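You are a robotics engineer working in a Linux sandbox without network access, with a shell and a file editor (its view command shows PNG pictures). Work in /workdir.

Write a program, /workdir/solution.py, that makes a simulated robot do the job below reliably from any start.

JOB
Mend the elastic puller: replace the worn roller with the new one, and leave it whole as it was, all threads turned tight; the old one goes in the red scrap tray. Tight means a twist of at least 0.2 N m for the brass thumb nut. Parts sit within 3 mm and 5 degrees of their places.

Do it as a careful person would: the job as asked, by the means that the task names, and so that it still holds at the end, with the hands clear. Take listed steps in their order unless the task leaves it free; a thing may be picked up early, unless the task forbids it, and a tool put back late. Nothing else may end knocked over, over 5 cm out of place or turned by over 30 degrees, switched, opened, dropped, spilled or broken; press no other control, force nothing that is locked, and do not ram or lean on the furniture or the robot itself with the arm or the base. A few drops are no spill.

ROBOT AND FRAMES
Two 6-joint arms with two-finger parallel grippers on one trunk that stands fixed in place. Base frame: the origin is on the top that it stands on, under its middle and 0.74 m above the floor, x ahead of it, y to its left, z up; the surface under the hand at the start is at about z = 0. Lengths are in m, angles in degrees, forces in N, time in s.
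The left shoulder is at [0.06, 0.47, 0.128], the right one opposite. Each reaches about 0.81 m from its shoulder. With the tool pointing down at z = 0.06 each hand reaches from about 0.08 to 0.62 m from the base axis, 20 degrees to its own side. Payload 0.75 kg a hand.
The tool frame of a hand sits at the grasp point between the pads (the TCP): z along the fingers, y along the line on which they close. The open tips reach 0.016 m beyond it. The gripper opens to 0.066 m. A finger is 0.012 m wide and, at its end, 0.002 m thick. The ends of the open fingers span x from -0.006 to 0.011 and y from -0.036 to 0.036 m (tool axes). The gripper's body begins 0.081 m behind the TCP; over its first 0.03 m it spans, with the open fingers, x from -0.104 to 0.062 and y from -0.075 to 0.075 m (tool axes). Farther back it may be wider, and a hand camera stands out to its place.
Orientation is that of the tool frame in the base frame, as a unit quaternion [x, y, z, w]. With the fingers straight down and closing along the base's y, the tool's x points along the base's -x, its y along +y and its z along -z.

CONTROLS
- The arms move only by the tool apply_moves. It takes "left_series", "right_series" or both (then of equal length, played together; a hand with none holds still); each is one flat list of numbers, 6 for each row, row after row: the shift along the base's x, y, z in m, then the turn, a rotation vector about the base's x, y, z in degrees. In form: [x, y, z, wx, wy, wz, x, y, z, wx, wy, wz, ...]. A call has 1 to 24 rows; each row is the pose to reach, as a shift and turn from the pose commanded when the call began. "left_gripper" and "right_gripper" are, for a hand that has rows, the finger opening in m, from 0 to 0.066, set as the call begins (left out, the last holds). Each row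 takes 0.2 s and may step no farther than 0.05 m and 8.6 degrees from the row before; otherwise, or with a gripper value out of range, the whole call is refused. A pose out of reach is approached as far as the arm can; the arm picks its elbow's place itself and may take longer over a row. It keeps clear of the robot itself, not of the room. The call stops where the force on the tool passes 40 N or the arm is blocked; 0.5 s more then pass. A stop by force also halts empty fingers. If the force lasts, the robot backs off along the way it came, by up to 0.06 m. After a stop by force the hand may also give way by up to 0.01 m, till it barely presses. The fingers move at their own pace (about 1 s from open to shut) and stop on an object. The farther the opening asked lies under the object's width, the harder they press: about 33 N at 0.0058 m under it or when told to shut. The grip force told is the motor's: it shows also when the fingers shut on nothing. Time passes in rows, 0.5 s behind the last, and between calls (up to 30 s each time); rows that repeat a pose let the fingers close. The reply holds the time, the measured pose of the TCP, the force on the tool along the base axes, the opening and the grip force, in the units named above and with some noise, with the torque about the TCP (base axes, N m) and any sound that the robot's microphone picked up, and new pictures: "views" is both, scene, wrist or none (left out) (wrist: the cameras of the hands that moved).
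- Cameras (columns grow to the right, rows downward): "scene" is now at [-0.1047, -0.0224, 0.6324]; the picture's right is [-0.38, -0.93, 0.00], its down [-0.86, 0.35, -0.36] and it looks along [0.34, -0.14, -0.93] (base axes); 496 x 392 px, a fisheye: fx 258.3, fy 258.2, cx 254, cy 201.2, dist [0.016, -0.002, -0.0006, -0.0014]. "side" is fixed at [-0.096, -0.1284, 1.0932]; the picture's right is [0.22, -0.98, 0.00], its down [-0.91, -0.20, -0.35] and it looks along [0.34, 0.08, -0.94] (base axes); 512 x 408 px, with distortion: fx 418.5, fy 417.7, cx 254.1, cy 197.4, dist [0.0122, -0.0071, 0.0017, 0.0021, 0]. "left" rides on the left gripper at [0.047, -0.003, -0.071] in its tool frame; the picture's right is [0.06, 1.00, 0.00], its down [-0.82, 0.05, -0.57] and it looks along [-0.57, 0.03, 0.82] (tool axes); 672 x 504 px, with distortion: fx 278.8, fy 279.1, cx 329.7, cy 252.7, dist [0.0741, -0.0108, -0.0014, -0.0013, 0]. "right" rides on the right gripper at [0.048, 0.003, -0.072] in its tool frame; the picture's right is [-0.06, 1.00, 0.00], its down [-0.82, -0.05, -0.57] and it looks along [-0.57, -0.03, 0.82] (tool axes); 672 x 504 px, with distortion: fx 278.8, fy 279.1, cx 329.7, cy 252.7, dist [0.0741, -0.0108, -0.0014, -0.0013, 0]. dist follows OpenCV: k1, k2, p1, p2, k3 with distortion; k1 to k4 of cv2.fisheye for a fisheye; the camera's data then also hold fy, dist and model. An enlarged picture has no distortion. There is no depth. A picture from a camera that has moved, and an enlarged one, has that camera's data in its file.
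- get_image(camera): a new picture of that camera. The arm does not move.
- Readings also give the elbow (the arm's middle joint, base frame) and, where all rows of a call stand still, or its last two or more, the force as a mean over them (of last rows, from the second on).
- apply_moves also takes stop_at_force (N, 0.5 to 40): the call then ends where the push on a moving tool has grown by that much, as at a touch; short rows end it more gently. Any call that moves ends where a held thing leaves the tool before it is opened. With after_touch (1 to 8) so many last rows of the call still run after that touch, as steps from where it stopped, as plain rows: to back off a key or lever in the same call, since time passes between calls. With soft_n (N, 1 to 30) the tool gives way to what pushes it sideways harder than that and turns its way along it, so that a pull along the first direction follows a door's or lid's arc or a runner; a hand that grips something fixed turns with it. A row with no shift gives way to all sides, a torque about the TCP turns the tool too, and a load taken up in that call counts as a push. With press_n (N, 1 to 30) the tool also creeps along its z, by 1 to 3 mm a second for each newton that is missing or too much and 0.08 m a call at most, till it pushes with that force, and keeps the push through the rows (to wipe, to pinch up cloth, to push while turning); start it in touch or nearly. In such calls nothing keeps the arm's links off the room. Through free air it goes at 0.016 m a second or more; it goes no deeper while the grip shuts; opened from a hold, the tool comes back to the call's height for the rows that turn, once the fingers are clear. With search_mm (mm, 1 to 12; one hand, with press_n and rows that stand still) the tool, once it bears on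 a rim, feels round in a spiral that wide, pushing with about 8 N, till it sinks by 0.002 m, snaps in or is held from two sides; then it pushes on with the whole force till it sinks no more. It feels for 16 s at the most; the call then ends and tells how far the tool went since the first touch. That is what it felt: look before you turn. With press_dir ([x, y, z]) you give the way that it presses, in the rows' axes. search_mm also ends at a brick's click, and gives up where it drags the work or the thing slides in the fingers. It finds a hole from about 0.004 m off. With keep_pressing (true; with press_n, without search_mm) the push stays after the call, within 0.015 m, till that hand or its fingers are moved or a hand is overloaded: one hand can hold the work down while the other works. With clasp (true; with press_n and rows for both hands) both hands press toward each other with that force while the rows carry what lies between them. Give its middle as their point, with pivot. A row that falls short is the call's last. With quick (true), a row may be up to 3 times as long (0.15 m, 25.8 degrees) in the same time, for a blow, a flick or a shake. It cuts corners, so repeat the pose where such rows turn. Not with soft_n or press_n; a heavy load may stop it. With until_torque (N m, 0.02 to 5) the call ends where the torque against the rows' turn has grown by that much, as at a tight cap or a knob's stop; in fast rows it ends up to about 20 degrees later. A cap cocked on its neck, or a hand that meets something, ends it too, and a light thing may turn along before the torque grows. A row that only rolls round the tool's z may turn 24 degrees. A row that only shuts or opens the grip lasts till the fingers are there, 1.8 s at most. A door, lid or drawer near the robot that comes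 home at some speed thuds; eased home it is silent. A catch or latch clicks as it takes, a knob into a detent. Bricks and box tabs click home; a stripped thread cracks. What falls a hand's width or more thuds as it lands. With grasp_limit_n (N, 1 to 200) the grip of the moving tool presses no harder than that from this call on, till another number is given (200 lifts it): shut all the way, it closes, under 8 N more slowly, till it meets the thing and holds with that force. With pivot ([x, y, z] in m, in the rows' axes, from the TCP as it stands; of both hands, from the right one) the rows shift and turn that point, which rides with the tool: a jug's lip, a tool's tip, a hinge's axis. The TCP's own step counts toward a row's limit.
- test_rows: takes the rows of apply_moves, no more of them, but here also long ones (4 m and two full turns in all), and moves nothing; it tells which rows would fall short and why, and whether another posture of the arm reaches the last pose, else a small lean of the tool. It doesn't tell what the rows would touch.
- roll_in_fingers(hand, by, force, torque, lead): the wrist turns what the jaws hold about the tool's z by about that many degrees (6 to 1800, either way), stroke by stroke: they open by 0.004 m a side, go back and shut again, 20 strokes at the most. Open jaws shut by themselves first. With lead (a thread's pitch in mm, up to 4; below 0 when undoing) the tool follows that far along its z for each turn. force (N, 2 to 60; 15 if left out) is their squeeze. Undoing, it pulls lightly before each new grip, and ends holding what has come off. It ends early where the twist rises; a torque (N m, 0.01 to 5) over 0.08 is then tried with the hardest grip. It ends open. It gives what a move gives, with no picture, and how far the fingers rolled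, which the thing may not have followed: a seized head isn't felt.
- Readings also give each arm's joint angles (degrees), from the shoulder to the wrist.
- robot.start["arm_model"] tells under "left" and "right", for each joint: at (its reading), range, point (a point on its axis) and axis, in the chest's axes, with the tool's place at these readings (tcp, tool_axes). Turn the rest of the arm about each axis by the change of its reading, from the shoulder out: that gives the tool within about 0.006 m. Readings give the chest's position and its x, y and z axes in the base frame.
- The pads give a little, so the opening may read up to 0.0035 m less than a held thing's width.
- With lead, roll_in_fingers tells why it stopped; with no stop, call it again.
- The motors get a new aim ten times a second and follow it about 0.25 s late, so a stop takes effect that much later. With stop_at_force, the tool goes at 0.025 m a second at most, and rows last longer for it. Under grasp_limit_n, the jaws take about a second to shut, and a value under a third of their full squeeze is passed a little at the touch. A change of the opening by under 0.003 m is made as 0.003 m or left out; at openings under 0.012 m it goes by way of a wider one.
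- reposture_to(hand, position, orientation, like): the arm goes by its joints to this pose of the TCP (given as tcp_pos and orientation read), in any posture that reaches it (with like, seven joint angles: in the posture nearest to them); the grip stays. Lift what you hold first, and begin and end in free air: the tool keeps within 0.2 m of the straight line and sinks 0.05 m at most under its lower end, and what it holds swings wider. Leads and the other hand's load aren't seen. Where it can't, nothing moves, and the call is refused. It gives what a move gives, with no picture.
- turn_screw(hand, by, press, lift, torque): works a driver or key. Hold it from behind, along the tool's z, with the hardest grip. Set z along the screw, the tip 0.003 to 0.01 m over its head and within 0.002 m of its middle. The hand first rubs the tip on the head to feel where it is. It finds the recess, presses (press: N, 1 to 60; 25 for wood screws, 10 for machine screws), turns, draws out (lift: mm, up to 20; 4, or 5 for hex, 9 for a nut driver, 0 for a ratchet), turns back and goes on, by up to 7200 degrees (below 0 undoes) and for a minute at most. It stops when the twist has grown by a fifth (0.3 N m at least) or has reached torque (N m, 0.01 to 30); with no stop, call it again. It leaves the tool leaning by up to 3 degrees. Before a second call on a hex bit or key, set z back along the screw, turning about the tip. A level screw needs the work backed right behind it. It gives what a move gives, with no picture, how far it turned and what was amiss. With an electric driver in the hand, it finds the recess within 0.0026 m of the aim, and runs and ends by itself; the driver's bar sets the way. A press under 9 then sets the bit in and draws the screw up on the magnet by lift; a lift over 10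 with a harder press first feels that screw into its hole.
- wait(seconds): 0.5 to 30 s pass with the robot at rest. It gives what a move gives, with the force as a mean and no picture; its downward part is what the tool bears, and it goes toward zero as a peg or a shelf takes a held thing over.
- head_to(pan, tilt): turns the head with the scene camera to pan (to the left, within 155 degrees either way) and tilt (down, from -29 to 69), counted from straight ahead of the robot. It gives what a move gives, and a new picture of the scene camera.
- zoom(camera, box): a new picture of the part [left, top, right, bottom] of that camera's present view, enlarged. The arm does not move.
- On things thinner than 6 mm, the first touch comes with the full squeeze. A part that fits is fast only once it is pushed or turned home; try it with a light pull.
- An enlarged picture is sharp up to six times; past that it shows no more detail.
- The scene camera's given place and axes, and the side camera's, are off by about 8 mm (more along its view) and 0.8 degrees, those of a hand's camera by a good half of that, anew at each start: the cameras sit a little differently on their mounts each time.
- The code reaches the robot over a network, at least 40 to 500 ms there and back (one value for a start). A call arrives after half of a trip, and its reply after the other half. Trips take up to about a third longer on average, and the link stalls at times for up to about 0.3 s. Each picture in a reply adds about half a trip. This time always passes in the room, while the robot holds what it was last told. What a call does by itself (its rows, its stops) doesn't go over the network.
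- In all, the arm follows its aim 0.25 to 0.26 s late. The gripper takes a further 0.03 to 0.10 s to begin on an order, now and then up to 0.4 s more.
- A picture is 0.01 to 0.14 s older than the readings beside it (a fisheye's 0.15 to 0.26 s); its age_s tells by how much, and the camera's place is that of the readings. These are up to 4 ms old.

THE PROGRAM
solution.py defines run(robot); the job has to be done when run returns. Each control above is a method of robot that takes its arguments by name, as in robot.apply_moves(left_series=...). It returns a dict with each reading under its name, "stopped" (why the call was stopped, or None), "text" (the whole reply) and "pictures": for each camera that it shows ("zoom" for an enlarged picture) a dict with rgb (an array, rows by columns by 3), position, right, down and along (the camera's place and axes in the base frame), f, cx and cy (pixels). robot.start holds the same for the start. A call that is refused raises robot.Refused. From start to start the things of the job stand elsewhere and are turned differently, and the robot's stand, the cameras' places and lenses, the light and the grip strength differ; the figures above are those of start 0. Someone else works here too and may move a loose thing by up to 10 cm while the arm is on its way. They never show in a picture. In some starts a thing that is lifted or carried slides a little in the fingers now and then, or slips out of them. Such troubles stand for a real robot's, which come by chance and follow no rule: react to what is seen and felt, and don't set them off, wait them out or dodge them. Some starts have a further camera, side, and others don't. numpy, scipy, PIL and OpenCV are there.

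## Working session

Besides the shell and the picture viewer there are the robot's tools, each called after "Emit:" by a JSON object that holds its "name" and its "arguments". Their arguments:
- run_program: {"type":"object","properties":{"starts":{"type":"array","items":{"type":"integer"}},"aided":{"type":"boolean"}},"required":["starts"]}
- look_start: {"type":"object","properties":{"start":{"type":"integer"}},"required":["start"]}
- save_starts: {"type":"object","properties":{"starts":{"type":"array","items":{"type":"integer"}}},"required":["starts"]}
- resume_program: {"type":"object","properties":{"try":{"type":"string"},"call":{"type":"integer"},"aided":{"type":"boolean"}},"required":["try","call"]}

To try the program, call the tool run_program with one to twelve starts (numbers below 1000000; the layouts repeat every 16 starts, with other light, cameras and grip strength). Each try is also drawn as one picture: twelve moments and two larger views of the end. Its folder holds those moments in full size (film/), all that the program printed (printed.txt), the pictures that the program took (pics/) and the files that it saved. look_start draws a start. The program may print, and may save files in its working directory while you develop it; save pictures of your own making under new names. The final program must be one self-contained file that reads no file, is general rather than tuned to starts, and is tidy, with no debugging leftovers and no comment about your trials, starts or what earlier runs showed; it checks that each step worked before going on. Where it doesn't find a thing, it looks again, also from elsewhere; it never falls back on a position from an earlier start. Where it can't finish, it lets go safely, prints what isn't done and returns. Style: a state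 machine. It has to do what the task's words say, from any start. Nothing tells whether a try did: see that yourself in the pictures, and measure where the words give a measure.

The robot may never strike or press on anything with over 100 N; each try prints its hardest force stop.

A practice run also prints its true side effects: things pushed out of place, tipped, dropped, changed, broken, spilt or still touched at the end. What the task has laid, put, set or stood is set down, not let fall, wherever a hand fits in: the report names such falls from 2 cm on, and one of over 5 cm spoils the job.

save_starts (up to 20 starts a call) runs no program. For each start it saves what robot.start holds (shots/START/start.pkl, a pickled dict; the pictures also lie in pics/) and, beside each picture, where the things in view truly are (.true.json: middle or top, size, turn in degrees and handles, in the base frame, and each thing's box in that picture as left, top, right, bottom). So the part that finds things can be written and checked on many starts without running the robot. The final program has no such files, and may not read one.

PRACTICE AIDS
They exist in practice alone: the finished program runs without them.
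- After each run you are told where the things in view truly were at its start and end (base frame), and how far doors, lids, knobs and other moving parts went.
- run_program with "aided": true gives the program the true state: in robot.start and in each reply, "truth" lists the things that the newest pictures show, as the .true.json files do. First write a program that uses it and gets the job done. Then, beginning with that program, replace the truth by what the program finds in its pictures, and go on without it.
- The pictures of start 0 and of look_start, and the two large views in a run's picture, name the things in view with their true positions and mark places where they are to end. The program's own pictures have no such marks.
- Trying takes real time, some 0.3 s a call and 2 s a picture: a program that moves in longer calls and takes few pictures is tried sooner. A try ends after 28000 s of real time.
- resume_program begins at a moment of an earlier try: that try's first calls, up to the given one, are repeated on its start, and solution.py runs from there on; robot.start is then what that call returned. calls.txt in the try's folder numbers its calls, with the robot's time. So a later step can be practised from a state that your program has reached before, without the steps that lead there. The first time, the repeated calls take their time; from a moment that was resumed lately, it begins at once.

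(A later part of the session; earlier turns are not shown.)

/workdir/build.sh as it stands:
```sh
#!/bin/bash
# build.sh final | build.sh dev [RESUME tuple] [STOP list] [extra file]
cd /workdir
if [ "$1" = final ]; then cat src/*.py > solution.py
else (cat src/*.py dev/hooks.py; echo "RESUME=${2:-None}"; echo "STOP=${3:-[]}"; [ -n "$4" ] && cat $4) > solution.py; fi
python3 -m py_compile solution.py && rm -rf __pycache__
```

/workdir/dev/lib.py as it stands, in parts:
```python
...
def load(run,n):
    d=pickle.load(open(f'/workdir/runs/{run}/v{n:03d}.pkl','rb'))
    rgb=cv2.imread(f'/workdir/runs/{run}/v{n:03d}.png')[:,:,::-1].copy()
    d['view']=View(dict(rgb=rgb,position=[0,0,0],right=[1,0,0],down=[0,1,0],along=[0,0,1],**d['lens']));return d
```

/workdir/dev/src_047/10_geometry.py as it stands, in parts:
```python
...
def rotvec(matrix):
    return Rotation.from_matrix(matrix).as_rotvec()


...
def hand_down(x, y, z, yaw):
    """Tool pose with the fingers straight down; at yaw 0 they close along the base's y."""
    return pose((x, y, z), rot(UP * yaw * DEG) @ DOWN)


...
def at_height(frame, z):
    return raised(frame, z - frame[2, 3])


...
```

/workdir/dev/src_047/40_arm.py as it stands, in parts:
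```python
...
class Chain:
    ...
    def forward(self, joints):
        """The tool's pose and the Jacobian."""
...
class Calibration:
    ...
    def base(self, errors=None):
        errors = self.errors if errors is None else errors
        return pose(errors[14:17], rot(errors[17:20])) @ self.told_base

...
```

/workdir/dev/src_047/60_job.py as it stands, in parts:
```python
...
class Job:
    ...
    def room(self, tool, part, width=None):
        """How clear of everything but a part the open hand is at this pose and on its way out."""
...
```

Emit:
{"name": "run_program", "arguments": {"starts": [312,313,314,315,316,317,318,319,320,321,322,323], "aided": false}}

```text
start 312: the program ran to its end; ended at 1304 s after 784 calls; force stops 0; side effects: none; picture: runs/047_start312/film.png
truly, at the start (base frame, m): new roller middle [0.17, -0.001, 0.013], turned -72.0 degrees; side flange middle [0.345, -0.11, 0.098], turned -90.0 degrees; bearing bridge middle [0.345, -0.11, 0.111], turned -90.0 degrees; brass thumb nut middle [0.345, -0.056, 0.125], turned -90.0 degrees; brass thumb nut middle [0.345, -0.164, 0.125], turned -90.0 degrees; hand wheel middle [0.345, -0.11, 0.128], turned -90.0 degrees; worn roller middle [0.345, -0.11, 0.079], turned -90.0 degrees; red scrap tray top [0.196, -0.232, 0.004], turned -169.0 degrees; cartridge heater middle [0.358, 0.425, 0.03], turned -90.0 degrees; cartridge heater middle [0.322, 0.425, 0.03], turned -90.0 degrees; cartridge heater middle [0.286, 0.425, 0.03], turned -90.0 degrees; scrap tray middle [0.196, -0.232, 0.015], turned -169.0 degrees; elastic puller leaflet middle [0.538, -0.189, 0.133], turned -78.0 degrees; cup die leaflet middle [0.604, 0.285, 0.133], turned -90.0 degrees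; ceramic spacer middle [0.335, 0.16, 0.014], turned -90.0 degrees; ceramic spacer middle [0.28, 0.16, 0.014], turned -90.0 degrees
truly, at the end (base frame, m): new roller middle [0.345, -0.11, 0.079], turned -90.0 degrees; side flange middle [0.345, -0.11, 0.098], turned -75.0 degrees; bearing bridge middle [0.345, -0.11, 0.111], turned -90.0 degrees; brass thumb nut middle [0.345, -0.056, 0.125], turned 126.0 degrees; brass thumb nut middle [0.345, -0.164, 0.125], turned 136.0 degrees; hand wheel middle [0.345, -0.11, 0.128], turned -165.0 degrees; worn roller middle [0.195, -0.231, 0.017], turned -18.0 degrees; red scrap tray top [0.196, -0.232, 0.004], turned -169.0 degrees; cartridge heater middle [0.358, 0.425, 0.03], turned -90.0 degrees; cartridge heater middle [0.322, 0.425, 0.03], turned -90.0 degrees; cartridge heater middle [0.286, 0.425, 0.03], turned -90.0 degrees; scrap tray middle [0.196, -0.232, 0.015], turned -169.0 degrees; cup die leaflet middle [0.604, 0.285, 0.133], turned -90.0 degrees; elastic puller leaflet middle [0.538, -0.189, 0.133], turned -78.0 degrees; ceramic spacer middle [0.335, 0.16, 0.014], turned -90.0 degrees; ceramic spacer middle [0.28, 0.16, 0.014], turned -90.0 degrees
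The puller is mended.

start 313: the program ran to its end; ended at 1612 s after 853 calls; force stops 0; side effects: none; picture: runs/047_start313/film.png
truly, at the start (base frame, m): new roller middle [0.271, 0.027, 0.013], turned 76.0 degrees; side flange middle [0.345, -0.11, 0.098], turned -90.0 degrees; bearing bridge middle [0.345, -0.11, 0.111], turned -90.0 degrees; brass thumb nut middle [0.345, -0.056, 0.125], turned -90.0 degrees; brass thumb nut middle [0.345, -0.164, 0.125], turned -90.0 degrees; hand wheel middle [0.345, -0.11, 0.128], turned -90.0 degrees; worn roller middle [0.345, -0.11, 0.079], turned -90.0 degrees; red scrap tray top [0.195, -0.135, 0.004], turned -162.0 degrees; cartridge heater middle [0.358, 0.425, 0.03], turned -90.0 degrees; cartridge heater middle [0.322, 0.425, 0.03], turned -90.0 degrees; cartridge heater middle [0.286, 0.425, 0.03], turned -90.0 degrees; elastic puller leaflet middle [0.547, -0.304, 0.133], turned -86.0 degrees; cup die leaflet middle [0.604, 0.285, 0.133], turned -90.0 degrees; scrap tray middle [0.195, -0.135, 0.015], turned -162.0 degrees; ceramic spacer middle [0.335, 0.16, 0.014], turned -90.0 degrees; ceramic spacer middle [0.28, 0.16, 0.014], turned -90.0 degrees
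truly, at the end (base frame, m): new roller middle [0.345, -0.11, 0.079], turned 179.0 degrees; side flange middle [0.345, -0.11, 0.098], turned -77.0 degrees; bearing bridge middle [0.345, -0.11, 0.111], turned -90.0 degrees; brass thumb nut middle [0.345, -0.056, 0.125], turned 127.0 degrees; brass thumb nut middle [0.345, -0.164, 0.125], turned 110.0 degrees; hand wheel middle [0.345, -0.11, 0.128], turned -16.0 degrees; worn roller middle [0.196, -0.134, 0.017], turned -12.0 degrees; red scrap tray top [0.195, -0.134, 0.004], turned -162.0 degrees; cartridge heater middle [0.358, 0.425, 0.03], turned -90.0 degrees; cartridge heater middle [0.322, 0.425, 0.03], turned -90.0 degrees; cartridge heater middle [0.286, 0.425, 0.03], turned -90.0 degrees; cup die leaflet middle [0.604, 0.285, 0.133], turned -90.0 degrees; elastic puller leaflet middle [0.547, -0.304, 0.133], turned -86.0 degrees; scrap tray middle [0.195, -0.134, 0.015], turned -162.0 degrees; ceramic spacer middle [0.335, 0.16, 0.014], turned -90.0 degrees; ceramic spacer middle [0.28, 0.16, 0.014], turned -90.0 degrees
The puller is mended.

start 314: the program ran to its end; ended at 1402 s after 761 calls; force stops 0; side effects: none; picture: runs/047_start314/film.png
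truly, at the start (base frame, m): new roller middle [0.302, 0.017, 0.013], turned 67.0 degrees; side flange middle [0.295, -0.11, 0.098], turned -90.0 degrees; bearing bridge middle [0.295, -0.11, 0.111], turned -90.0 degrees; brass thumb nut middle [0.295, -0.056, 0.125], turned -90.0 degrees; brass thumb nut middle [0.295, -0.164, 0.125], turned -90.0 degrees; hand wheel middle [0.295, -0.11, 0.128], turned -90.0 degrees; worn roller middle [0.295, -0.11, 0.079], turned -90.0 degrees; red scrap tray top [0.118, -0.124, 0.004], turned -97.0 degrees; elastic puller leaflet middle [0.48, -0.238, 0.133], turned -95.0 degrees; cartridge heater middle [0.308, 0.425, 0.03], turned -90.0 degrees; cartridge heater middle [0.272, 0.425, 0.03], turned -90.0 degrees; cartridge heater middle [0.236, 0.425, 0.03], turned -90.0 degrees; cup die leaflet middle [0.554, 0.285, 0.133], turned -90.0 degrees; scrap tray middle [0.118, -0.124, 0.015], turned -97.0 degrees; ceramic spacer middle [0.285, 0.16, 0.014], turned -90.0 degrees; ceramic spacer middle [0.23, 0.16, 0.014], turned -90.0 degrees
truly, at the end (base frame, m): new roller middle [0.295, -0.11, 0.079], turned 4.0 degrees; side flange middle [0.295, -0.11, 0.098], turned -90.0 degrees; bearing bridge middle [0.295, -0.11, 0.111], turned -90.0 degrees; brass thumb nut middle [0.295, -0.056, 0.125], turned 131.0 degrees; brass thumb nut middle [0.295, -0.164, 0.125], turned 140.0 degrees; hand wheel middle [0.295, -0.11, 0.128], turned -90.0 degrees; worn roller middle [0.118, -0.125, 0.017], turned -67.0 degrees; red scrap tray top [0.118, -0.124, 0.004], turned -97.0 degrees; cartridge heater middle [0.308, 0.425, 0.03], turned -90.0 degrees; cartridge heater middle [0.272, 0.425, 0.03], turned -90.0 degrees; cartridge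 heater middle [0.236, 0.425, 0.03], turned -90.0 degrees; cup die leaflet middle [0.554, 0.285, 0.133], turned -90.0 degrees; elastic puller leaflet middle [0.48, -0.238, 0.133], turned -95.0 degrees; scrap tray middle [0.118, -0.124, 0.015], turned -97.0 degrees; ceramic spacer middle [0.285, 0.16, 0.014], turned -90.0 degrees; ceramic spacer middle [0.23, 0.16, 0.014], turned -90.0 degrees
The puller is mended.

start 315: the program ran to its end; ended at 1555 s after 895 calls; force stops 0; side effects: none; picture: runs/047_start315/film.png
truly, at the start (base frame, m): new roller middle [0.183, -0.017, 0.013], turned -24.0 degrees; side flange middle [0.245, -0.16, 0.098], turned -90.0 degrees; bearing bridge middle [0.245, -0.16, 0.111], turned -90.0 degrees; brass thumb nut middle [0.245, -0.106, 0.125], turned -90.0 degrees; brass thumb nut middle [0.245, -0.214, 0.125], turned -90.0 degrees; hand wheel middle [0.245, -0.16, 0.128], turned -90.0 degrees; worn roller middle [0.245, -0.16, 0.079], turned -90.0 degrees; red scrap tray top [0.079, -0.199, 0.004], turned -93.0 degrees; cartridge heater middle [0.258, 0.375, 0.03], turned -90.0 degrees; cartridge heater middle [0.222, 0.375, 0.03], turned -90.0 degrees; cartridge heater middle [0.186, 0.375, 0.03], turned -90.0 degrees; elastic puller leaflet middle [0.434, -0.33, 0.133], turned -92.0 degrees; cup die leaflet middle [0.504, 0.235, 0.133], turned -90.0 degrees; scrap tray middle [0.079, -0.199, 0.015], turned -93.0 degrees
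truly, at the end (base frame, m): new roller middle [0.245, -0.16, 0.079], turned 91.0 degrees; side flange middle [0.245, -0.16, 0.098], turned -92.0 degrees; bearing bridge middle [0.245, -0.16, 0.111], turned -90.0 degrees; brass thumb nut middle [0.245, -0.106, 0.125], turned 133.0 degrees; brass thumb nut middle [0.245, -0.214, 0.125], turned 60.0 degrees; hand wheel middle [0.245, -0.16, 0.128], turned -151.0 degrees; worn roller middle [0.079, -0.199, 0.017], turned -63.0 degrees; red scrap tray top [0.079, -0.199, 0.004], turned -93.0 degrees; elastic puller leaflet middle [0.434, -0.33, 0.133], turned -92.0 degrees; cartridge heater middle [0.258, 0.375, 0.03], turned -90.0 degrees; cartridge heater middle [0.222, 0.375, 0.03], turned -90.0 degrees; cartridge heater middle [0.186, 0.375, 0.03], turned -90.0 degrees; scrap tray middle [0.079, -0.199, 0.015], turned -93.0 degrees; cup die leaflet middle [0.504, 0.235, 0.133], turned -90.0 degrees
pick_up: the bridge is not where it was
The puller is mended.

start 316: the program ran to its end; ended at 1576 s after 816 calls; force stops 0; side effects: none; picture: runs/047_start316/film.png
truly, at the start (base frame, m): new roller middle [0.197, -0.062, 0.013], turned 23.0 degrees; side flange middle [0.345, -0.16, 0.098], turned -90.0 degrees; bearing bridge middle [0.345, -0.16, 0.111], turned -90.0 degrees; brass thumb nut middle [0.345, -0.106, 0.125], turned -90.0 degrees; brass thumb nut middle [0.345, -0.214, 0.125], turned -90.0 degrees; hand wheel middle [0.345, -0.16, 0.128], turned -90.0 degrees; worn roller middle [0.345, -0.16, 0.079], turned -90.0 degrees; red scrap tray top [0.218, -0.206, 0.004], turned -20.0 degrees; cartridge heater middle [0.286, 0.375, 0.03], turned -90.0 degrees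; cartridge heater middle [0.322, 0.375, 0.03], turned -90.0 degrees; cartridge heater middle [0.358, 0.375, 0.03], turned -90.0 degrees; elastic puller leaflet middle [0.538, -0.262, 0.133], turned -99.0 degrees; scrap tray middle [0.218, -0.206, 0.015], turned -20.0 degrees; blue-tipped underwire middle [0.304, 0.833, 0.062], turned -50.0 degrees; cup die leaflet middle [0.604, 0.235, 0.133], turned -90.0 degrees
truly, at the end (base frame, m): new roller middle [0.345, -0.16, 0.079], turned 0.0 degrees; side flange middle [0.345, -0.16, 0.098], turned 19.0 degrees; bearing bridge middle [0.345, -0.16, 0.111], turned -90.0 degrees; brass thumb nut middle [0.345, -0.106, 0.125], turned 131.0 degrees; brass thumb nut middle [0.345, -0.214, 0.125], turned 116.0 degrees; hand wheel middle [0.345, -0.16, 0.128], turned -165.0 degrees; worn roller middle [0.219, -0.204, 0.017], turned -50.0 degrees; red scrap tray top [0.218, -0.206, 0.004], turned -20.0 degrees; cartridge heater middle [0.286, 0.375, 0.03], turned -90.0 degrees; cartridge heater middle [0.322, 0.375, 0.03], turned -90.0 degrees; cartridge heater middle [0.358, 0.375, 0.03], turned -90.0 degrees; scrap tray middle [0.218, -0.206, 0.015], turned -20.0 degrees; elastic puller leaflet middle [0.538, -0.262, 0.133], turned -99.0 degrees; blue-tipped underwire middle [0.304, 0.833, 0.062], turned -50.0 degrees; cup die leaflet middle [0.604, 0.235, 0.133], turned -90.0 degrees
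set_down: a move was stopped: stopped in row 7 (right hand): the held thing left the tool; the commanded pose is now the measured one
The puller is mended.

start 317: the program ran to its end; ended at 1452 s after 872 calls; force stops 0; side effects: none; picture: runs/047_start317/film.png
truly, at the start (base frame, m): new roller middle [0.2, -0.032, 0.013], turned -114.0 degrees; side flange middle [0.295, -0.11, 0.098], turned -90.0 degrees; bearing bridge middle [0.295, -0.11, 0.111], turned -90.0 degrees; brass thumb nut middle [0.295, -0.056, 0.125], turned -90.0 degrees; brass thumb nut middle [0.295, -0.164, 0.125], turned -90.0 degrees; hand wheel middle [0.295, -0.11, 0.128], turned -90.0 degrees; worn roller middle [0.295, -0.11, 0.079], turned -90.0 degrees; red scrap tray top [0.116, -0.198, 0.004], turned -59.0 degrees; cartridge heater middle [0.308, 0.425, 0.03], turned -90.0 degrees; cartridge heater middle [0.272, 0.425, 0.03], turned -90.0 degrees; cartridge heater middle [0.236, 0.425, 0.03], turned -90.0 degrees; elastic puller leaflet middle [0.464, -0.231, 0.133], turned -91.0 degrees; scrap tray middle [0.116, -0.198, 0.015], turned -59.0 degrees; cup die leaflet middle [0.554, 0.285, 0.133], turned -90.0 degrees; ceramic spacer middle [0.285, 0.16, 0.014], turned -90.0 degrees; ceramic spacer middle [0.23, 0.16, 0.014], turned -90.0 degrees
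truly, at the end (base frame, m): new roller middle [0.295, -0.11, 0.079], turned -90.0 degrees; side flange middle [0.295, -0.11, 0.098], turned -80.0 degrees; bearing bridge middle [0.295, -0.11, 0.111], turned -90.0 degrees; brass thumb nut middle [0.295, -0.056, 0.125], turned 180.0 degrees; brass thumb nut middle [0.295, -0.164, 0.125], turned 146.0 degrees; hand wheel middle [0.295, -0.11, 0.128], turned -90.0 degrees; worn roller middle [0.116, -0.195, 0.017], turned -44.0 degrees; red scrap tray top [0.116, -0.197, 0.004], turned -59.0 degrees; elastic puller leaflet middle [0.464, -0.231, 0.133], turned -91.0 degrees; cartridge heater middle [0.308, 0.425, 0.03], turned -90.0 degrees; cartridge heater middle [0.272, 0.425, 0.03], turned -90.0 degrees; cartridge heater middle [0.236, 0.425, 0.03], turned -90.0 degrees; scrap tray middle [0.116, -0.197, 0.015], turned -59.0 degrees; cup die leaflet middle [0.554, 0.285, 0.133], turned -90.0 degrees; ceramic spacer middle [0.285, 0.16, 0.014], turned -90.0 degrees; ceramic spacer middle [0.23, 0.16, 0.014], turned -90.0 degrees
put_on: the left thumb nut has slid in the fingers
put_on: the left thumb nut has slid in the fingers
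The puller is mended.

start 318: the program ran to its end; ended at 3922 s after 1377 calls; force stops 1, the hardest at 56 N; side effects: none; picture: runs/047_start318/film.png
truly, at the start (base frame, m): new roller middle [0.245, -0.224, 0.013], turned -55.0 degrees; side flange middle [0.295, -0.11, 0.098], turned -90.0 degrees; bearing bridge middle [0.295, -0.11, 0.111], turned -90.0 degrees; brass thumb nut middle [0.295, -0.056, 0.125], turned -90.0 degrees; brass thumb nut middle [0.295, -0.164, 0.125], turned -90.0 degrees; hand wheel middle [0.295, -0.11, 0.128], turned -90.0 degrees; worn roller middle [0.295, -0.11, 0.079], turned -90.0 degrees; red scrap tray top [0.129, -0.202, 0.004], turned 18.0 degrees; cartridge heater middle [0.308, 0.425, 0.03], turned -90.0 degrees; cartridge heater middle [0.272, 0.425, 0.03], turned -90.0 degrees; cartridge heater middle [0.236, 0.425, 0.03], turned -90.0 degrees; elastic puller leaflet middle [0.531, -0.275, 0.133], turned -81.0 degrees; cup die leaflet middle [0.554, 0.285, 0.133], turned -90.0 degrees; scrap tray middle [0.129, -0.202, 0.015], turned 18.0 degrees; ceramic spacer middle [0.285, 0.16, 0.014], turned -90.0 degrees; ceramic spacer middle [0.23, 0.16, 0.014], turned -90.0 degrees
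truly, at the end (base frame, m): new roller middle [0.245, -0.224, 0.013], turned -55.0 degrees; side flange middle [0.295, -0.11, 0.098], turned -90.0 degrees; bearing bridge middle [0.295, -0.11, 0.111], turned -90.0 degrees; brass thumb nut middle [0.17, 0.39, 0.012], turned 58.0 degrees; brass thumb nut middle [0.2, -0.044, 0.009], turned 121.0 degrees; hand wheel middle [0.189, -0.102, 0.009], turned 30.0 degrees; red scrap tray top [0.129, -0.202, 0.004], turned 18.0 degrees; scrap tray middle [0.129, -0.202, 0.015], turned 18.0 degrees; cartridge heater middle [0.308, 0.425, 0.03], turned -90.0 degrees; cartridge heater middle [0.272, 0.425, 0.03], turned -90.0 degrees; cartridge heater middle [0.236, 0.425, 0.03], turned -90.0 degrees; cup die leaflet middle [0.554, 0.285, 0.133], turned -90.0 degrees; ceramic spacer middle [0.285, 0.16, 0.014], turned -90.0 degrees; ceramic spacer middle [0.23, 0.16, 0.014], turned -90.0 degrees
set_down: a move was stopped: stopped in row 8 (right hand): the held thing left the tool; the commanded pose is now the measured one
examine: the left thumb nut is not where it seemed to be
examine: the left thumb nut is not where it seemed to be
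examine: the left thumb nut is not where it seemed to be
pick_up: the left thumb nut is not where it was
pick_up: the left thumb nut is not where it was
examine: the left thumb nut is not where it seemed to be
examine: the left thumb nut is not where it seemed to be
pick_up: the left thumb nut is not where it was
examine: the left thumb nut is not where it seemed to be
pick_up: the left thumb nut is not where it was
pick_up: the left thumb nut is not where it was
pick_up: the left thumb nut is not where it was
pick_up: the left thumb nut is not where it was
pick_up: the left thumb nut is not where it was
examine: the left thumb nut is not where it seemed to be
examine: the left thumb nut is not where it seemed to be
drag: there is no room to get at the left thumb nut
examine: the left thumb nut is not where it seemed to be
recover: reposture_to was refused: -1477.019589427667 is not a number from -1000 to 1000
recover: reposture_to was refused: -1477.4413946607049 is not a number from -1000 to 1000
give_up: reposture_to was refused: -1476.0860102839451 is not a number from -1000 to 1000
Not done: the new roller is not fast in its place; the right thumb nut is not fast in its place; the left thumb nut is not fast in its place; the hand wheel is not fast in its place; the worn roller is not in the scrap tray.

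start 319: the program ran to its end; ended at 1606 s after 810 calls; force stops 0; side effects: none; picture: runs/047_start319/film.png
truly, at the start (base frame, m): new roller middle [0.26, 0.03, 0.013], turned -92.0 degrees; side flange middle [0.295, -0.11, 0.098], turned -90.0 degrees; bearing bridge middle [0.295, -0.11, 0.111], turned -90.0 degrees; brass thumb nut middle [0.295, -0.056, 0.125], turned -90.0 degrees; brass thumb nut middle [0.295, -0.164, 0.125], turned -90.0 degrees; hand wheel middle [0.295, -0.11, 0.128], turned -90.0 degrees; worn roller middle [0.295, -0.11, 0.079], turned -90.0 degrees; red scrap tray top [0.162, -0.19, 0.004], turned -77.0 degrees; cartridge heater middle [0.308, 0.425, 0.03], turned -90.0 degrees; cartridge heater middle [0.272, 0.425, 0.03], turned -90.0 degrees; elastic puller leaflet middle [0.471, -0.293, 0.133], turned -83.0 degrees; cartridge heater middle [0.236, 0.425, 0.03], turned -90.0 degrees; scrap tray middle [0.162, -0.19, 0.015], turned -77.0 degrees; cup die leaflet middle [0.554, 0.285, 0.133], turned -90.0 degrees; ceramic spacer middle [0.285, 0.16, 0.014], turned -90.0 degrees; ceramic spacer middle [0.23, 0.16, 0.014], turned -90.0 degrees
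truly, at the end (base frame, m): new roller middle [0.295, -0.11, 0.079], turned -180.0 degrees; side flange middle [0.295, -0.11, 0.098], turned -90.0 degrees; bearing bridge middle [0.295, -0.11, 0.111], turned -90.0 degrees; brass thumb nut middle [0.295, -0.056, 0.125], turned 126.0 degrees; brass thumb nut middle [0.295, -0.164, 0.125], turned 138.0 degrees; hand wheel middle [0.295, -0.11, 0.128], turned -90.0 degrees; worn roller middle [0.162, -0.189, 0.017], turned -48.0 degrees; red scrap tray top [0.162, -0.19, 0.004], turned -77.0 degrees; elastic puller leaflet middle [0.471, -0.293, 0.133], turned -83.0 degrees; cartridge heater middle [0.308, 0.425, 0.03], turned -90.0 degrees; cartridge heater middle [0.272, 0.425, 0.03], turned -90.0 degrees; cartridge heater middle [0.236, 0.425, 0.03], turned -90.0 degrees; scrap tray middle [0.162, -0.19, 0.015], turned -77.0 degrees; cup die leaflet middle [0.554, 0.285, 0.133], turned -90.0 degrees; ceramic spacer middle [0.285, 0.16, 0.014], turned -90.0 degrees; ceramic spacer middle [0.23, 0.16, 0.014], turned -90.0 degrees
pick_up: the bridge is not where it was
The puller is mended.

start 320: the program ran to its end; ended at 1428 s after 767 calls; force stops 0; side effects: none; picture: runs/047_start320/film.png
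truly, at the start (base frame, m): new roller middle [0.282, 0.016, 0.013], turned 30.0 degrees; side flange middle [0.295, -0.11, 0.098], turned -90.0 degrees; bearing bridge middle [0.295, -0.11, 0.111], turned -90.0 degrees; brass thumb nut middle [0.295, -0.056, 0.125], turned -90.0 degrees; brass thumb nut middle [0.295, -0.164, 0.125], turned -90.0 degrees; hand wheel middle [0.295, -0.11, 0.128], turned -90.0 degrees; red scrap tray top [0.156, -0.19, 0.004], turned 148.0 degrees; cartridge heater middle [0.308, 0.425, 0.03], turned -90.0 degrees; cartridge heater middle [0.272, 0.425, 0.03], turned -90.0 degrees; cartridge heater middle [0.236, 0.425, 0.03], turned -90.0 degrees; cup die leaflet middle [0.554, 0.285, 0.133], turned -90.0 degrees; elastic puller leaflet middle [0.519, -0.174, 0.133], turned -96.0 degrees; ceramic spacer middle [0.285, 0.16, 0.014], turned -90.0 degrees; scrap tray middle [0.156, -0.19, 0.015], turned 148.0 degrees; ceramic spacer middle [0.23, 0.16, 0.014], turned -90.0 degrees; insulating plate middle [0.36, 0.125, 0.011], turned -90.0 degrees
truly, at the end (base frame, m): new roller middle [0.295, -0.11, 0.079], turned -1.0 degrees; side flange middle [0.295, -0.11, 0.098], turned -90.0 degrees; bearing bridge middle [0.295, -0.11, 0.111], turned -90.0 degrees; brass thumb nut middle [0.295, -0.056, 0.125], turned 133.0 degrees; brass thumb nut middle [0.295, -0.164, 0.125], turned 147.0 degrees; hand wheel middle [0.295, -0.11, 0.128], turned -91.0 degrees; worn roller middle [0.156, -0.19, 0.017], turned -46.0 degrees; red scrap tray top [0.156, -0.19, 0.004], turned 148.0 degrees; cartridge heater middle [0.308, 0.425, 0.03], turned -90.0 degrees; cartridge heater middle [0.272, 0.425, 0.03], turned -90.0 degrees; cartridge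 heater middle [0.236, 0.425, 0.03], turned -90.0 degrees; cup die leaflet middle [0.554, 0.285, 0.133], turned -90.0 degrees; scrap tray middle [0.156, -0.19, 0.015], turned 148.0 degrees; elastic puller leaflet middle [0.519, -0.174, 0.133], turned -96.0 degrees; ceramic spacer middle [0.285, 0.16, 0.014], turned -90.0 degrees; ceramic spacer middle [0.23, 0.16, 0.014], turned -90.0 degrees
The puller is mended.

start 321: the program ran to its end; ended at 1585 s after 872 calls; force stops 0; side effects: none; picture: runs/047_start321/film.png
truly, at the start (base frame, m): new roller middle [0.345, 0.016, 0.013], turned -22.0 degrees; side flange middle [0.295, -0.11, 0.098], turned -90.0 degrees; bearing bridge middle [0.295, -0.11, 0.111], turned -90.0 degrees; brass thumb nut middle [0.295, -0.056, 0.125], turned -90.0 degrees; brass thumb nut middle [0.295, -0.164, 0.125], turned -90.0 degrees; hand wheel middle [0.295, -0.11, 0.128], turned -90.0 degrees; worn roller middle [0.295, -0.11, 0.079], turned -90.0 degrees; red scrap tray top [0.172, -0.095, 0.004], turned 27.0 degrees; cartridge heater middle [0.308, 0.425, 0.03], turned -90.0 degrees; cartridge heater middle [0.272, 0.425, 0.03], turned -90.0 degrees; elastic puller leaflet middle [0.521, -0.273, 0.133], turned -93.0 degrees; cartridge heater middle [0.236, 0.425, 0.03], turned -90.0 degrees; cup die leaflet middle [0.554, 0.285, 0.133], turned -90.0 degrees; scrap tray middle [0.172, -0.095, 0.015], turned 27.0 degrees; ceramic spacer middle [0.285, 0.16, 0.014], turned -90.0 degrees; ceramic spacer middle [0.23, 0.16, 0.014], turned -90.0 degrees
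truly, at the end (base frame, m): new roller middle [0.295, -0.11, 0.079], turned -90.0 degrees; side flange middle [0.295, -0.11, 0.098], turned -90.0 degrees; bearing bridge middle [0.295, -0.11, 0.111], turned -90.0 degrees; brass thumb nut middle [0.295, -0.056, 0.125], turned 134.0 degrees; brass thumb nut middle [0.295, -0.164, 0.125], turned 32.0 degrees; hand wheel middle [0.295, -0.11, 0.128], turned -150.0 degrees; worn roller middle [0.173, -0.094, 0.017], turned -3.0 degrees; red scrap tray top [0.172, -0.095, 0.004], turned 27.0 degrees; cartridge heater middle [0.308, 0.425, 0.03], turned -90.0 degrees; cartridge heater middle [0.272, 0.425, 0.03], turned -90.0 degrees; cartridge heater middle [0.236, 0.425, 0.03], turned -90.0 degrees; cup die leaflet middle [0.554, 0.285, 0.133], turned -90.0 degrees; elastic puller leaflet middle [0.521, -0.273, 0.133], turned -93.0 degrees; scrap tray middle [0.172, -0.095, 0.015], turned 27.0 degrees; ceramic spacer middle [0.285, 0.16, 0.014], turned -90.0 degrees; ceramic spacer middle [0.23, 0.16, 0.014], turned -90.0 degrees
examine: the new roller is not where it seemed to be
screw_on: the thread of the left thumb nut did not catch
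The puller is mended.

start 322: the program ran to its end; ended at 1662 s after 810 calls; force stops 0; side effects: none; picture: runs/047_start322/film.png
truly, at the start (base frame, m): new roller middle [0.414, -0.105, 0.013], turned -99.0 degrees; side flange middle [0.345, -0.16, 0.098], turned -90.0 degrees; bearing bridge middle [0.345, -0.16, 0.111], turned -90.0 degrees; brass thumb nut middle [0.345, -0.106, 0.125], turned -90.0 degrees; brass thumb nut middle [0.345, -0.214, 0.125], turned -90.0 degrees; hand wheel middle [0.345, -0.16, 0.128], turned -90.0 degrees; worn roller middle [0.345, -0.16, 0.079], turned -90.0 degrees; red scrap tray top [0.21, -0.151, 0.004], turned 149.0 degrees; cartridge heater middle [0.286, 0.375, 0.03], turned -90.0 degrees; cartridge heater middle [0.322, 0.375, 0.03], turned -90.0 degrees; cartridge heater middle [0.358, 0.375, 0.03], turned -90.0 degrees; scrap tray middle [0.21, -0.151, 0.015], turned 149.0 degrees; elastic puller leaflet middle [0.599, -0.325, 0.133], turned -94.0 degrees; blue-tipped underwire middle [0.304, 0.833, 0.062], turned -50.0 degrees; cup die leaflet middle [0.604, 0.235, 0.133], turned -90.0 degrees
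truly, at the end (base frame, m): new roller middle [0.345, -0.16, 0.079], turned -90.0 degrees; side flange middle [0.345, -0.16, 0.098], turned -89.0 degrees; bearing bridge middle [0.345, -0.161, 0.111], turned -90.0 degrees; brass thumb nut middle [0.345, -0.106, 0.125], turned 140.0 degrees; brass thumb nut middle [0.345, -0.214, 0.125], turned 151.0 degrees; hand wheel middle [0.345, -0.16, 0.128], turned -165.0 degrees; worn roller middle [0.209, -0.151, 0.017], turned -60.0 degrees; red scrap tray top [0.21, -0.151, 0.004], turned 149.0 degrees; cartridge heater middle [0.286, 0.375, 0.03], turned -90.0 degrees; cartridge heater middle [0.322, 0.375, 0.03], turned -90.0 degrees; cartridge heater middle [0.358, 0.375, 0.03], turned -90.0 degrees; scrap tray middle [0.21, -0.151, 0.015], turned 149.0 degrees; elastic puller leaflet middle [0.599, -0.325, 0.133], turned -94.0 degrees; blue-tipped underwire middle [0.304, 0.833, 0.062], turned -50.0 degrees; cup die leaflet middle [0.604, 0.235, 0.133], turned -90.0 degrees
The puller is mended.

start 323: the program ran to its end; ended at 1514 s after 865 calls; force stops 0; side effects: none; picture: runs/047_start323/film.png
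truly, at the start (base frame, m): new roller middle [0.25, -0.121, 0.013], turned -29.0 degrees; side flange middle [0.345, -0.11, 0.098], turned -90.0 degrees; bearing bridge middle [0.345, -0.11, 0.111], turned -90.0 degrees; brass thumb nut middle [0.345, -0.056, 0.125], turned -90.0 degrees; brass thumb nut middle [0.345, -0.164, 0.125], turned -90.0 degrees; hand wheel middle [0.345, -0.11, 0.128], turned -90.0 degrees; worn roller middle [0.345, -0.11, 0.079], turned -90.0 degrees; red scrap tray top [0.378, -0.305, 0.004], turned 67.0 degrees; cartridge heater middle [0.358, 0.425, 0.03], turned -90.0 degrees; cartridge heater middle [0.322, 0.425, 0.03], turned -90.0 degrees; cartridge heater middle [0.286, 0.425, 0.03], turned -90.0 degrees; scrap tray middle [0.378, -0.305, 0.015], turned 67.0 degrees; elastic puller leaflet middle [0.605, -0.264, 0.133], turned -90.0 degrees; cup die leaflet middle [0.604, 0.285, 0.133], turned -90.0 degrees; ceramic spacer middle [0.335, 0.16, 0.014], turned -90.0 degrees; ceramic spacer middle [0.28, 0.16, 0.014], turned -90.0 degrees
truly, at the end (base frame, m): new roller middle [0.345, -0.11, 0.079], turned 180.0 degrees; side flange middle [0.345, -0.11, 0.098], turned -90.0 degrees; bearing bridge middle [0.345, -0.11, 0.111], turned -90.0 degrees; brass thumb nut middle [0.345, -0.056, 0.125], turned 122.0 degrees; brass thumb nut middle [0.345, -0.164, 0.125], turned 161.0 degrees; hand wheel middle [0.345, -0.11, 0.128], turned -90.0 degrees; worn roller middle [0.379, -0.305, 0.017], turned -97.0 degrees; red scrap tray top [0.378, -0.305, 0.004], turned 67.0 degrees; cartridge heater middle [0.358, 0.425, 0.03], turned -90.0 degrees; cartridge heater middle [0.322, 0.425, 0.03], turned -90.0 degrees; cartridge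 heater middle [0.286, 0.425, 0.03], turned -90.0 degrees; scrap tray middle [0.378, -0.305, 0.015], turned 67.0 degrees; cup die leaflet middle [0.604, 0.285, 0.133], turned -90.0 degrees; elastic puller leaflet middle [0.605, -0.264, 0.133], turned -90.0 degrees; ceramic spacer middle [0.335, 0.16, 0.014], turned -90.0 degrees; ceramic spacer middle [0.28, 0.16, 0.014], turned -90.0 degrees
set_down: the scrap tray is not where it was
The puller is mended.
```

View /workdir/runs/047_start318/film.png

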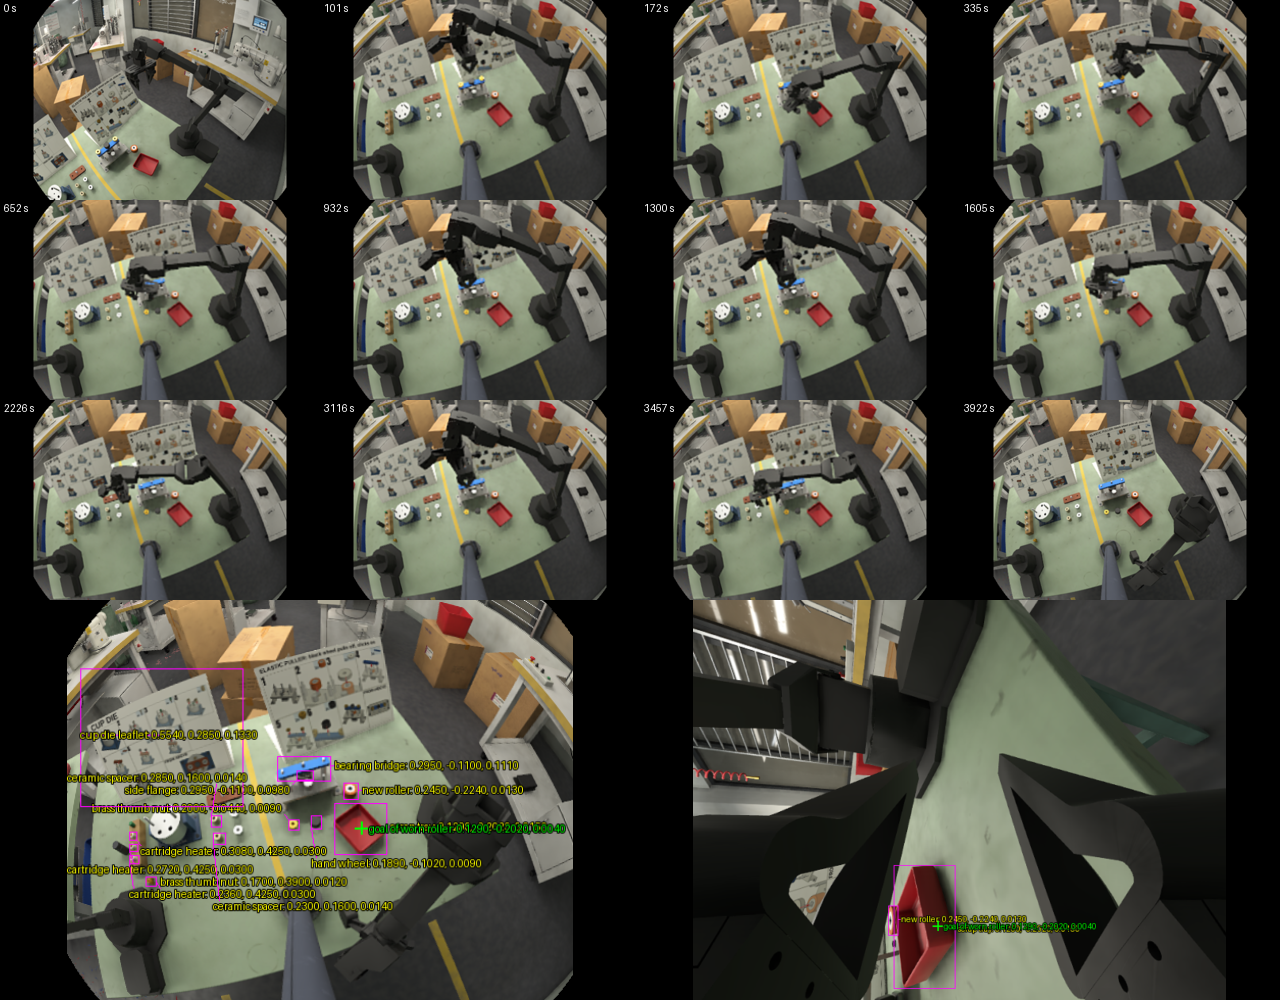

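```bash
cd /workdir; cd runs/047_start318; ls pics | wc -l; ls pics | tail -4; cat pics/$(ls pics | grep json | tail -1) | tr -d ' \n' | cut -c1-600; echo; tail -n 45 calls.txt | awk '{printf "%s %s %s | ", $1,$2,$4}'
```

```text
770
990_right.json
990_right.png
995_right.json
995_right.png
{"position":[0.2079,-0.05,0.0952],"right":[-0.9968,0.0746,0.0299],"down":[0.0722,0.6684,0.7403],"along":[0.0352,0.74,-0.6716],"f":278.8,"cx":329.7,"cy":252.7,"fy":279.1,"dist":[0.0741,-0.0108,-0.0014,-0.0013,0],"model":"radial","age_s":0.02}

1330 3834.5 apply_moves | 1331 3835.3 apply_moves | 1332 3838.4 apply_moves | 1333 3839.7 apply_moves | 1334 3840.7 apply_moves | 1335 3844.5 apply_moves | 1336 3845.4 apply_moves | 1337 3846.2 apply_moves | 1338 3847.1 apply_moves | 1339 3848.0 apply_moves | 1340 3848.8 apply_moves | 1341 3849.6 apply_moves | 1342 3850.5 apply_moves | 1343 3851.6 apply_moves | 1344 3852.6 apply_moves | 1345 3853.5 apply_moves | 1346 3854.3 apply_moves | 1347 3857.9 apply_moves | 1348 3863.5 apply_moves | 1349 3864.7 apply_moves | 1350 3865.6 apply_moves | 1351 3867.0 apply_moves | 1352 3871.8 apply_moves | 1353 3873.7 apply_moves | 1354 3877.0 apply_moves | 1355 3878.7 apply_moves | 1356 3881.4 apply_moves | 1357 3886.9 apply_moves | 1358 3891.6 apply_moves | 1359 3891.7 get_image | 1360 3894.0 apply_moves | 1361 3895.5 apply_moves | 1362 3896.3 apply_moves | 1363 3899.8 apply_moves | 1364 3901.8 apply_moves | 1365 3901.9 get_image | 1366 3904.2 apply_moves | 1367 3905.8 apply_moves | 1368 3908.4 apply_moves | 1369 3910.0 apply_moves | 1370 3911.2 apply_moves | 1371 3914.9 apply_moves | 1372 3916.4 apply_moves | 1373 3917.7 apply_moves | 1374 3921.7 apply_moves | 
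```

```bash
cd /workdir/runs/047_start318; python3 - <<'E'
import json,glob,numpy as np
fs=sorted(glob.glob('pics/*_right.json'),key=lambda f:int(f.split('/')[1].split('_')[0]))
T={int(l.split()[0]):float(l.split()[1]) for l in open('calls.txt')}
for f in fs[-16:]:
    d=json.load(open(f));n=int(f.split('/')[1].split('_')[0]);print(n,T.get(n),d['position'],np.round(d['along'],2))
E
tail -n 110 calls.txt | grep -v "apply_moves" | awk '{printf "%s %s %s | ", $1,$2,$4}'; echo; tail -n 5 calls.txt; cat printed.txt | wc -l; ls film
```

```text
1338 3847.1 [0.0273, -0.0929, 0.4248] [-0.03  0.6  -0.8 ]
1341 3849.6 [0.0352, -0.0918, 0.4266] [-0.05  0.6  -0.8 ]
1344 3852.6 [0.0402, -0.0902, 0.4259] [-0.05  0.61 -0.79]
1347 3857.9 [0.0756, -0.1878, 0.4354] [-0.09  0.44 -0.89]
1349 3864.7 [0.0247, -0.2061, 0.4322] [-0.38  0.33 -0.86]
1351 3867.0 [0.0408, -0.1907, 0.4207] [-0.48  0.3  -0.83]
1354 3877.0 [0.058, -0.1724, 0.4057] [-0.57  0.25 -0.78]
1357 3886.9 [0.118, -0.1763, 0.3744] [-0.54  0.19 -0.82]
1359 3891.7 [0.0839, -0.3466, 0.4023] [-0.05  0.57 -0.82]
1362 3896.3 [-0.0506, -0.4052, 0.3622] [ 0.7   0.48 -0.52]
1365 3901.9 [-0.0874, -0.1576, 0.2454] [ 0.76 -0.64 -0.08]
1368 3908.4 [-0.1664, -0.0335, 0.2961] [ 0.65 -0.58 -0.48]
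1374 3921.7 [-0.1638, -0.0335, 0.284] [ 0.66 -0.61 -0.44]
1377 None [-0.1582, -0.0386, 0.287] [ 0.64 -0.63 -0.44]
1434 None [-0.0592, -0.2369, 0.2544] [-0.36  0.82 -0.45]
1440 None [-0.1366, -0.1633, 0.1976] [ 0.37  0.24 -0.9 ]
1267 3709.0 get_image | 1270 3711.0 get_image | 1273 3715.0 get_image | 1275 3718.2 get_image | 1277 3727.2 get_image | 1280 3730.9 get_image | 1283 3735.0 get_image | 1285 3740.7 get_image | 1288 3746.4 get_image | 1291 3752.4 get_image | 1294 3756.1 get_image | 1300 3788.7 get_image | 1303 3791.1 get_image | 1359 3891.7 get_image | 1365 3901.9 get_image | 
1370 3911.2 s apply_moves
1371 3914.9 s apply_moves
1372 3916.4 s apply_moves
1373 3917.7 s apply_moves
1374 3921.7 s apply_moves
23
00_0s.png
01_101s.png
02_172s.png
03_335s.png
04_652s.png
05_932s.png
06_1300s.png
07_1605s.png
08_2226s.png
09_3116s.png
10_3457s.png
11_3922s.png
```

```bash
cd /workdir/runs/047_start318; python3 - <<'E'
import json,glob,numpy as np
fs=sorted(glob.glob('pics/*_right.json'),key=lambda f:int(f.split('/')[1].split('_')[0]))
G=[(int(l.split()[0]),float(l.split()[1])) for l in open('calls.txt') if 'get_image' in l]
print(len(fs),len(G))
k=len(fs)-len(G)
for f,(n,t) in list(zip(fs[k:],G))[-62:-12]:
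    d=json.load(open(f));print(f.split('/')[1][:4],n,t,(np.array(d['position'])*1000).round(),np.round(d['along'],2))
E
grep reposture calls.txt | awk '{printf "%s %s | ", $1,$2}'
```

```text
381 380
1201 1130 3275.8 [ 105. -194.  376.] [ 0.56 -0.07 -0.82]
1203 1132 3279.7 [177. -80. 375.] [ 0.56 -0.08 -0.83]
1206 1134 3283.7 [ 276. -134.  375.] [ 0.55 -0.07 -0.83]
1208 1136 3287.6 [ 363. -224.  375.] [ 0.54 -0.07 -0.84]
1211 1139 3293.9 [ 322. -382.  378.] [ 0.02  0.56 -0.83]
1213 1141 3298.0 [ 195. -314.  375.] [ 0.02  0.54 -0.84]
1215 1143 3302.4 [ 263. -145.  373.] [ 0.02  0.53 -0.85]
1217 1145 3332.9 [ 191. -114.  374.] [ 0.04  0.54 -0.84]
1219 1147 3337.6 [ 339. -148.  374.] [-0.43  0.38 -0.82]
1221 1149 3341.8 [ 436. -242.  372.] [-0.44  0.39 -0.81]
1223 1151 3346.6 [ 412. -434.  376.] [ 0.02  0.57 -0.82]
1226 1154 3353.3 [ 219. -332.  378.] [ 0.55 -0.06 -0.84]
1228 1156 3358.4 [ 151. -190.  370.] [ 0.22 -0.56 -0.8 ]
1230 1158 3362.5 [185. -55. 373.] [ 0.23 -0.55 -0.8 ]
1235 1163 3406.3 [224. -74. 166.] [-0.48  0.28 -0.83]
1237 1165 3411.8 [  71. -214.  168.] [ 0.05  0.54 -0.84]
1241 1169 3426.3 [173. -52. 141.] [ 0.31  0.44 -0.84]
1244 1172 3433.6 [270. -34. 137.] [-0.49  0.29 -0.83]
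1248 1176 3448.5 [320. -40. 138.] [-0.26  0.48 -0.83]
1252 1179 3456.8 [220.  24. 132.] [ 0.56 -0.07 -0.82]
1258 1185 3474.5 [262. -88. 260.] [ 0.46  0.3  -0.84]
1261 1188 3481.4 [337. -94. 254.] [-0.43  0.37 -0.83]
1265 1192 3492.8 [ 103. -194.  377.] [ 0.56 -0.07 -0.83]
1267 1194 3496.8 [178. -82. 373.] [ 0.56 -0.08 -0.82]
1269 1196 3500.7 [ 274. -134.  375.] [ 0.55 -0.08 -0.83]
1271 1198 3504.5 [ 365. -225.  378.] [ 0.55 -0.07 -0.83]
1274 1201 3510.6 [ 322. -383.  375.] [ 0.01  0.57 -0.82]
1276 1203 3514.7 [ 197. -314.  377.] [ 0.03  0.55 -0.84]
1278 1205 3519.1 [ 259. -144.  371.] [ 0.02  0.53 -0.85]
1280 1207 3546.9 [ 191. -111.  375.] [ 0.03  0.54 -0.84]
1282 1209 3551.5 [ 337. -150.  375.] [-0.43  0.38 -0.82]
1284 1211 3555.6 [ 435. -239.  372.] [-0.44  0.38 -0.81]
1286 1213 3560.2 [ 410. -436.  376.] [ 0.02  0.57 -0.82]
1289 1216 3566.9 [ 221. -331.  377.] [ 0.54 -0.06 -0.84]
1291 1218 3572.0 [ 151. -192.  371.] [ 0.22 -0.56 -0.8 ]
1293 1220 3576.0 [187. -54. 371.] [ 0.23 -0.55 -0.8 ]
1298 1225 3618.1 [296. -52. 137.] [ 0.03  0.54 -0.84]
1301 1228 3626.4 [235.  48. 137.] [ 0.46 -0.36 -0.81]
1307 1233 3640.6 [-26. -35. 243.] [ 0.56  0.12 -0.82]
1310 1236 3646.0 [-112. -101.  255.] [ 0.59  0.   -0.81]
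1315 1241 3656.3 [ -62. -122.  272.] [ 0.42  0.36 -0.83]
1318 1244 3658.6 [ -62. -122.  272.] [ 0.42  0.36 -0.83]
1325 1251 3691.0 [  0. -98. 252.] [ 0.13  0.56 -0.82]
1328 1254 3694.2 [   8. -118.  239.] [ 0.06  0.6  -0.8 ]
1332 1258 3701.6 [  22. -101.  432.] [-0.01  0.59 -0.81]
1335 1261 3704.1 [ 25. -96. 427.] [-0.01  0.59 -0.81]
1338 1264 3706.7 [ 27. -93. 425.] [-0.03  0.6  -0.8 ]
1341 1267 3709.0 [ 35. -92. 427.] [-0.05  0.6  -0.8 ]
1344 1270 3711.0 [ 40. -90. 426.] [-0.05  0.61 -0.79]
1347 1273 3715.0 [  76. -188.  435.] [-0.09  0.44 -0.89]
2 5.8 | 276 539.8 | 318 662.8 | 351 759.6 | 387 856.8 | 442 1030.4 | 503 1223.6 | 565 1431.7 | 628 1638.0 | 683 1813.9 | 746 2023.8 | 809 2231.7 | 871 2435.6 | 932 2631.5 | 1002 2849.6 | 1057 3031.3 | 1119 3248.3 | 1182 3468.1 | 1247 3688.2 | 
```

```bash
cd /workdir; grep -m4 "^==" runs/042_start212/log.txt; cat > dev/mast.py <<'E'
def patch(j):
    h=j.hand;r=j.robot._r;base=h.calibration.base()
    print('limits',h.chain.limits/DEG,'bias',h.bias/DEG)
    now=h.chain.forward(h.aim)[0];shown=set()
    j.scene.heights[:]=0
    for z in (60,190):
      for yaw in (0,90,180,-90):
        print('z',z,'yaw',yaw)
        for x in (160,120,80,40,0,-40,-80):
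            line=''
            for y in range(200,-321,-40):
                goal=hand_down(x,y,z,yaw);way=hand_down(220,max(y,-200),260,yaw)
                rows=[]
                for g in (way,at_height(goal,260),goal):
                    d=(g-now)[:3,3]/1000;rows+=[*d,*(rotvec(g[:3,:3]@now[:3,:3].T)/DEG)]
                mine=j.room(base@goal,None,WIDE_OPEN)>2
                if not mine: line+=' -';continue
                try: t=r.test_rows(right_series=[float(v) for v in rows])['text']
                except r.Refused as e: t='REF '+str(e)
                key=re.sub(r'[-\d.]+','#',t)[:150]
                if key not in shown and len(shown)<8: shown.add(key);print('   TEXT',x,y,t[:400].replace('\n',' / '))
                line+=' X' if 'short' in t and 'no row' not in t.lower() and 'none' not in t.lower() else ' o'
            print('%4d'%x,line)
    j.state=None
import re
E
./build.sh dev "('042_start212',18)" "[]" dev/mast.py; grep "^==" runs/042_start212/log.txt | head -5
```

```text
== 0 park_left_arm None t=0 real 0
== 0 find_puller None t=0 real 0
== 1 calibrate None t=1 real 12
== 18 survey None t=39 real 53
== 0 park_left_arm None t=0 real 0
== 0 find_puller None t=0 real 0
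== 1 calibrate None t=1 real 12
== 18 survey None t=39 real 53
== 35 choose None t=79 real 187
```

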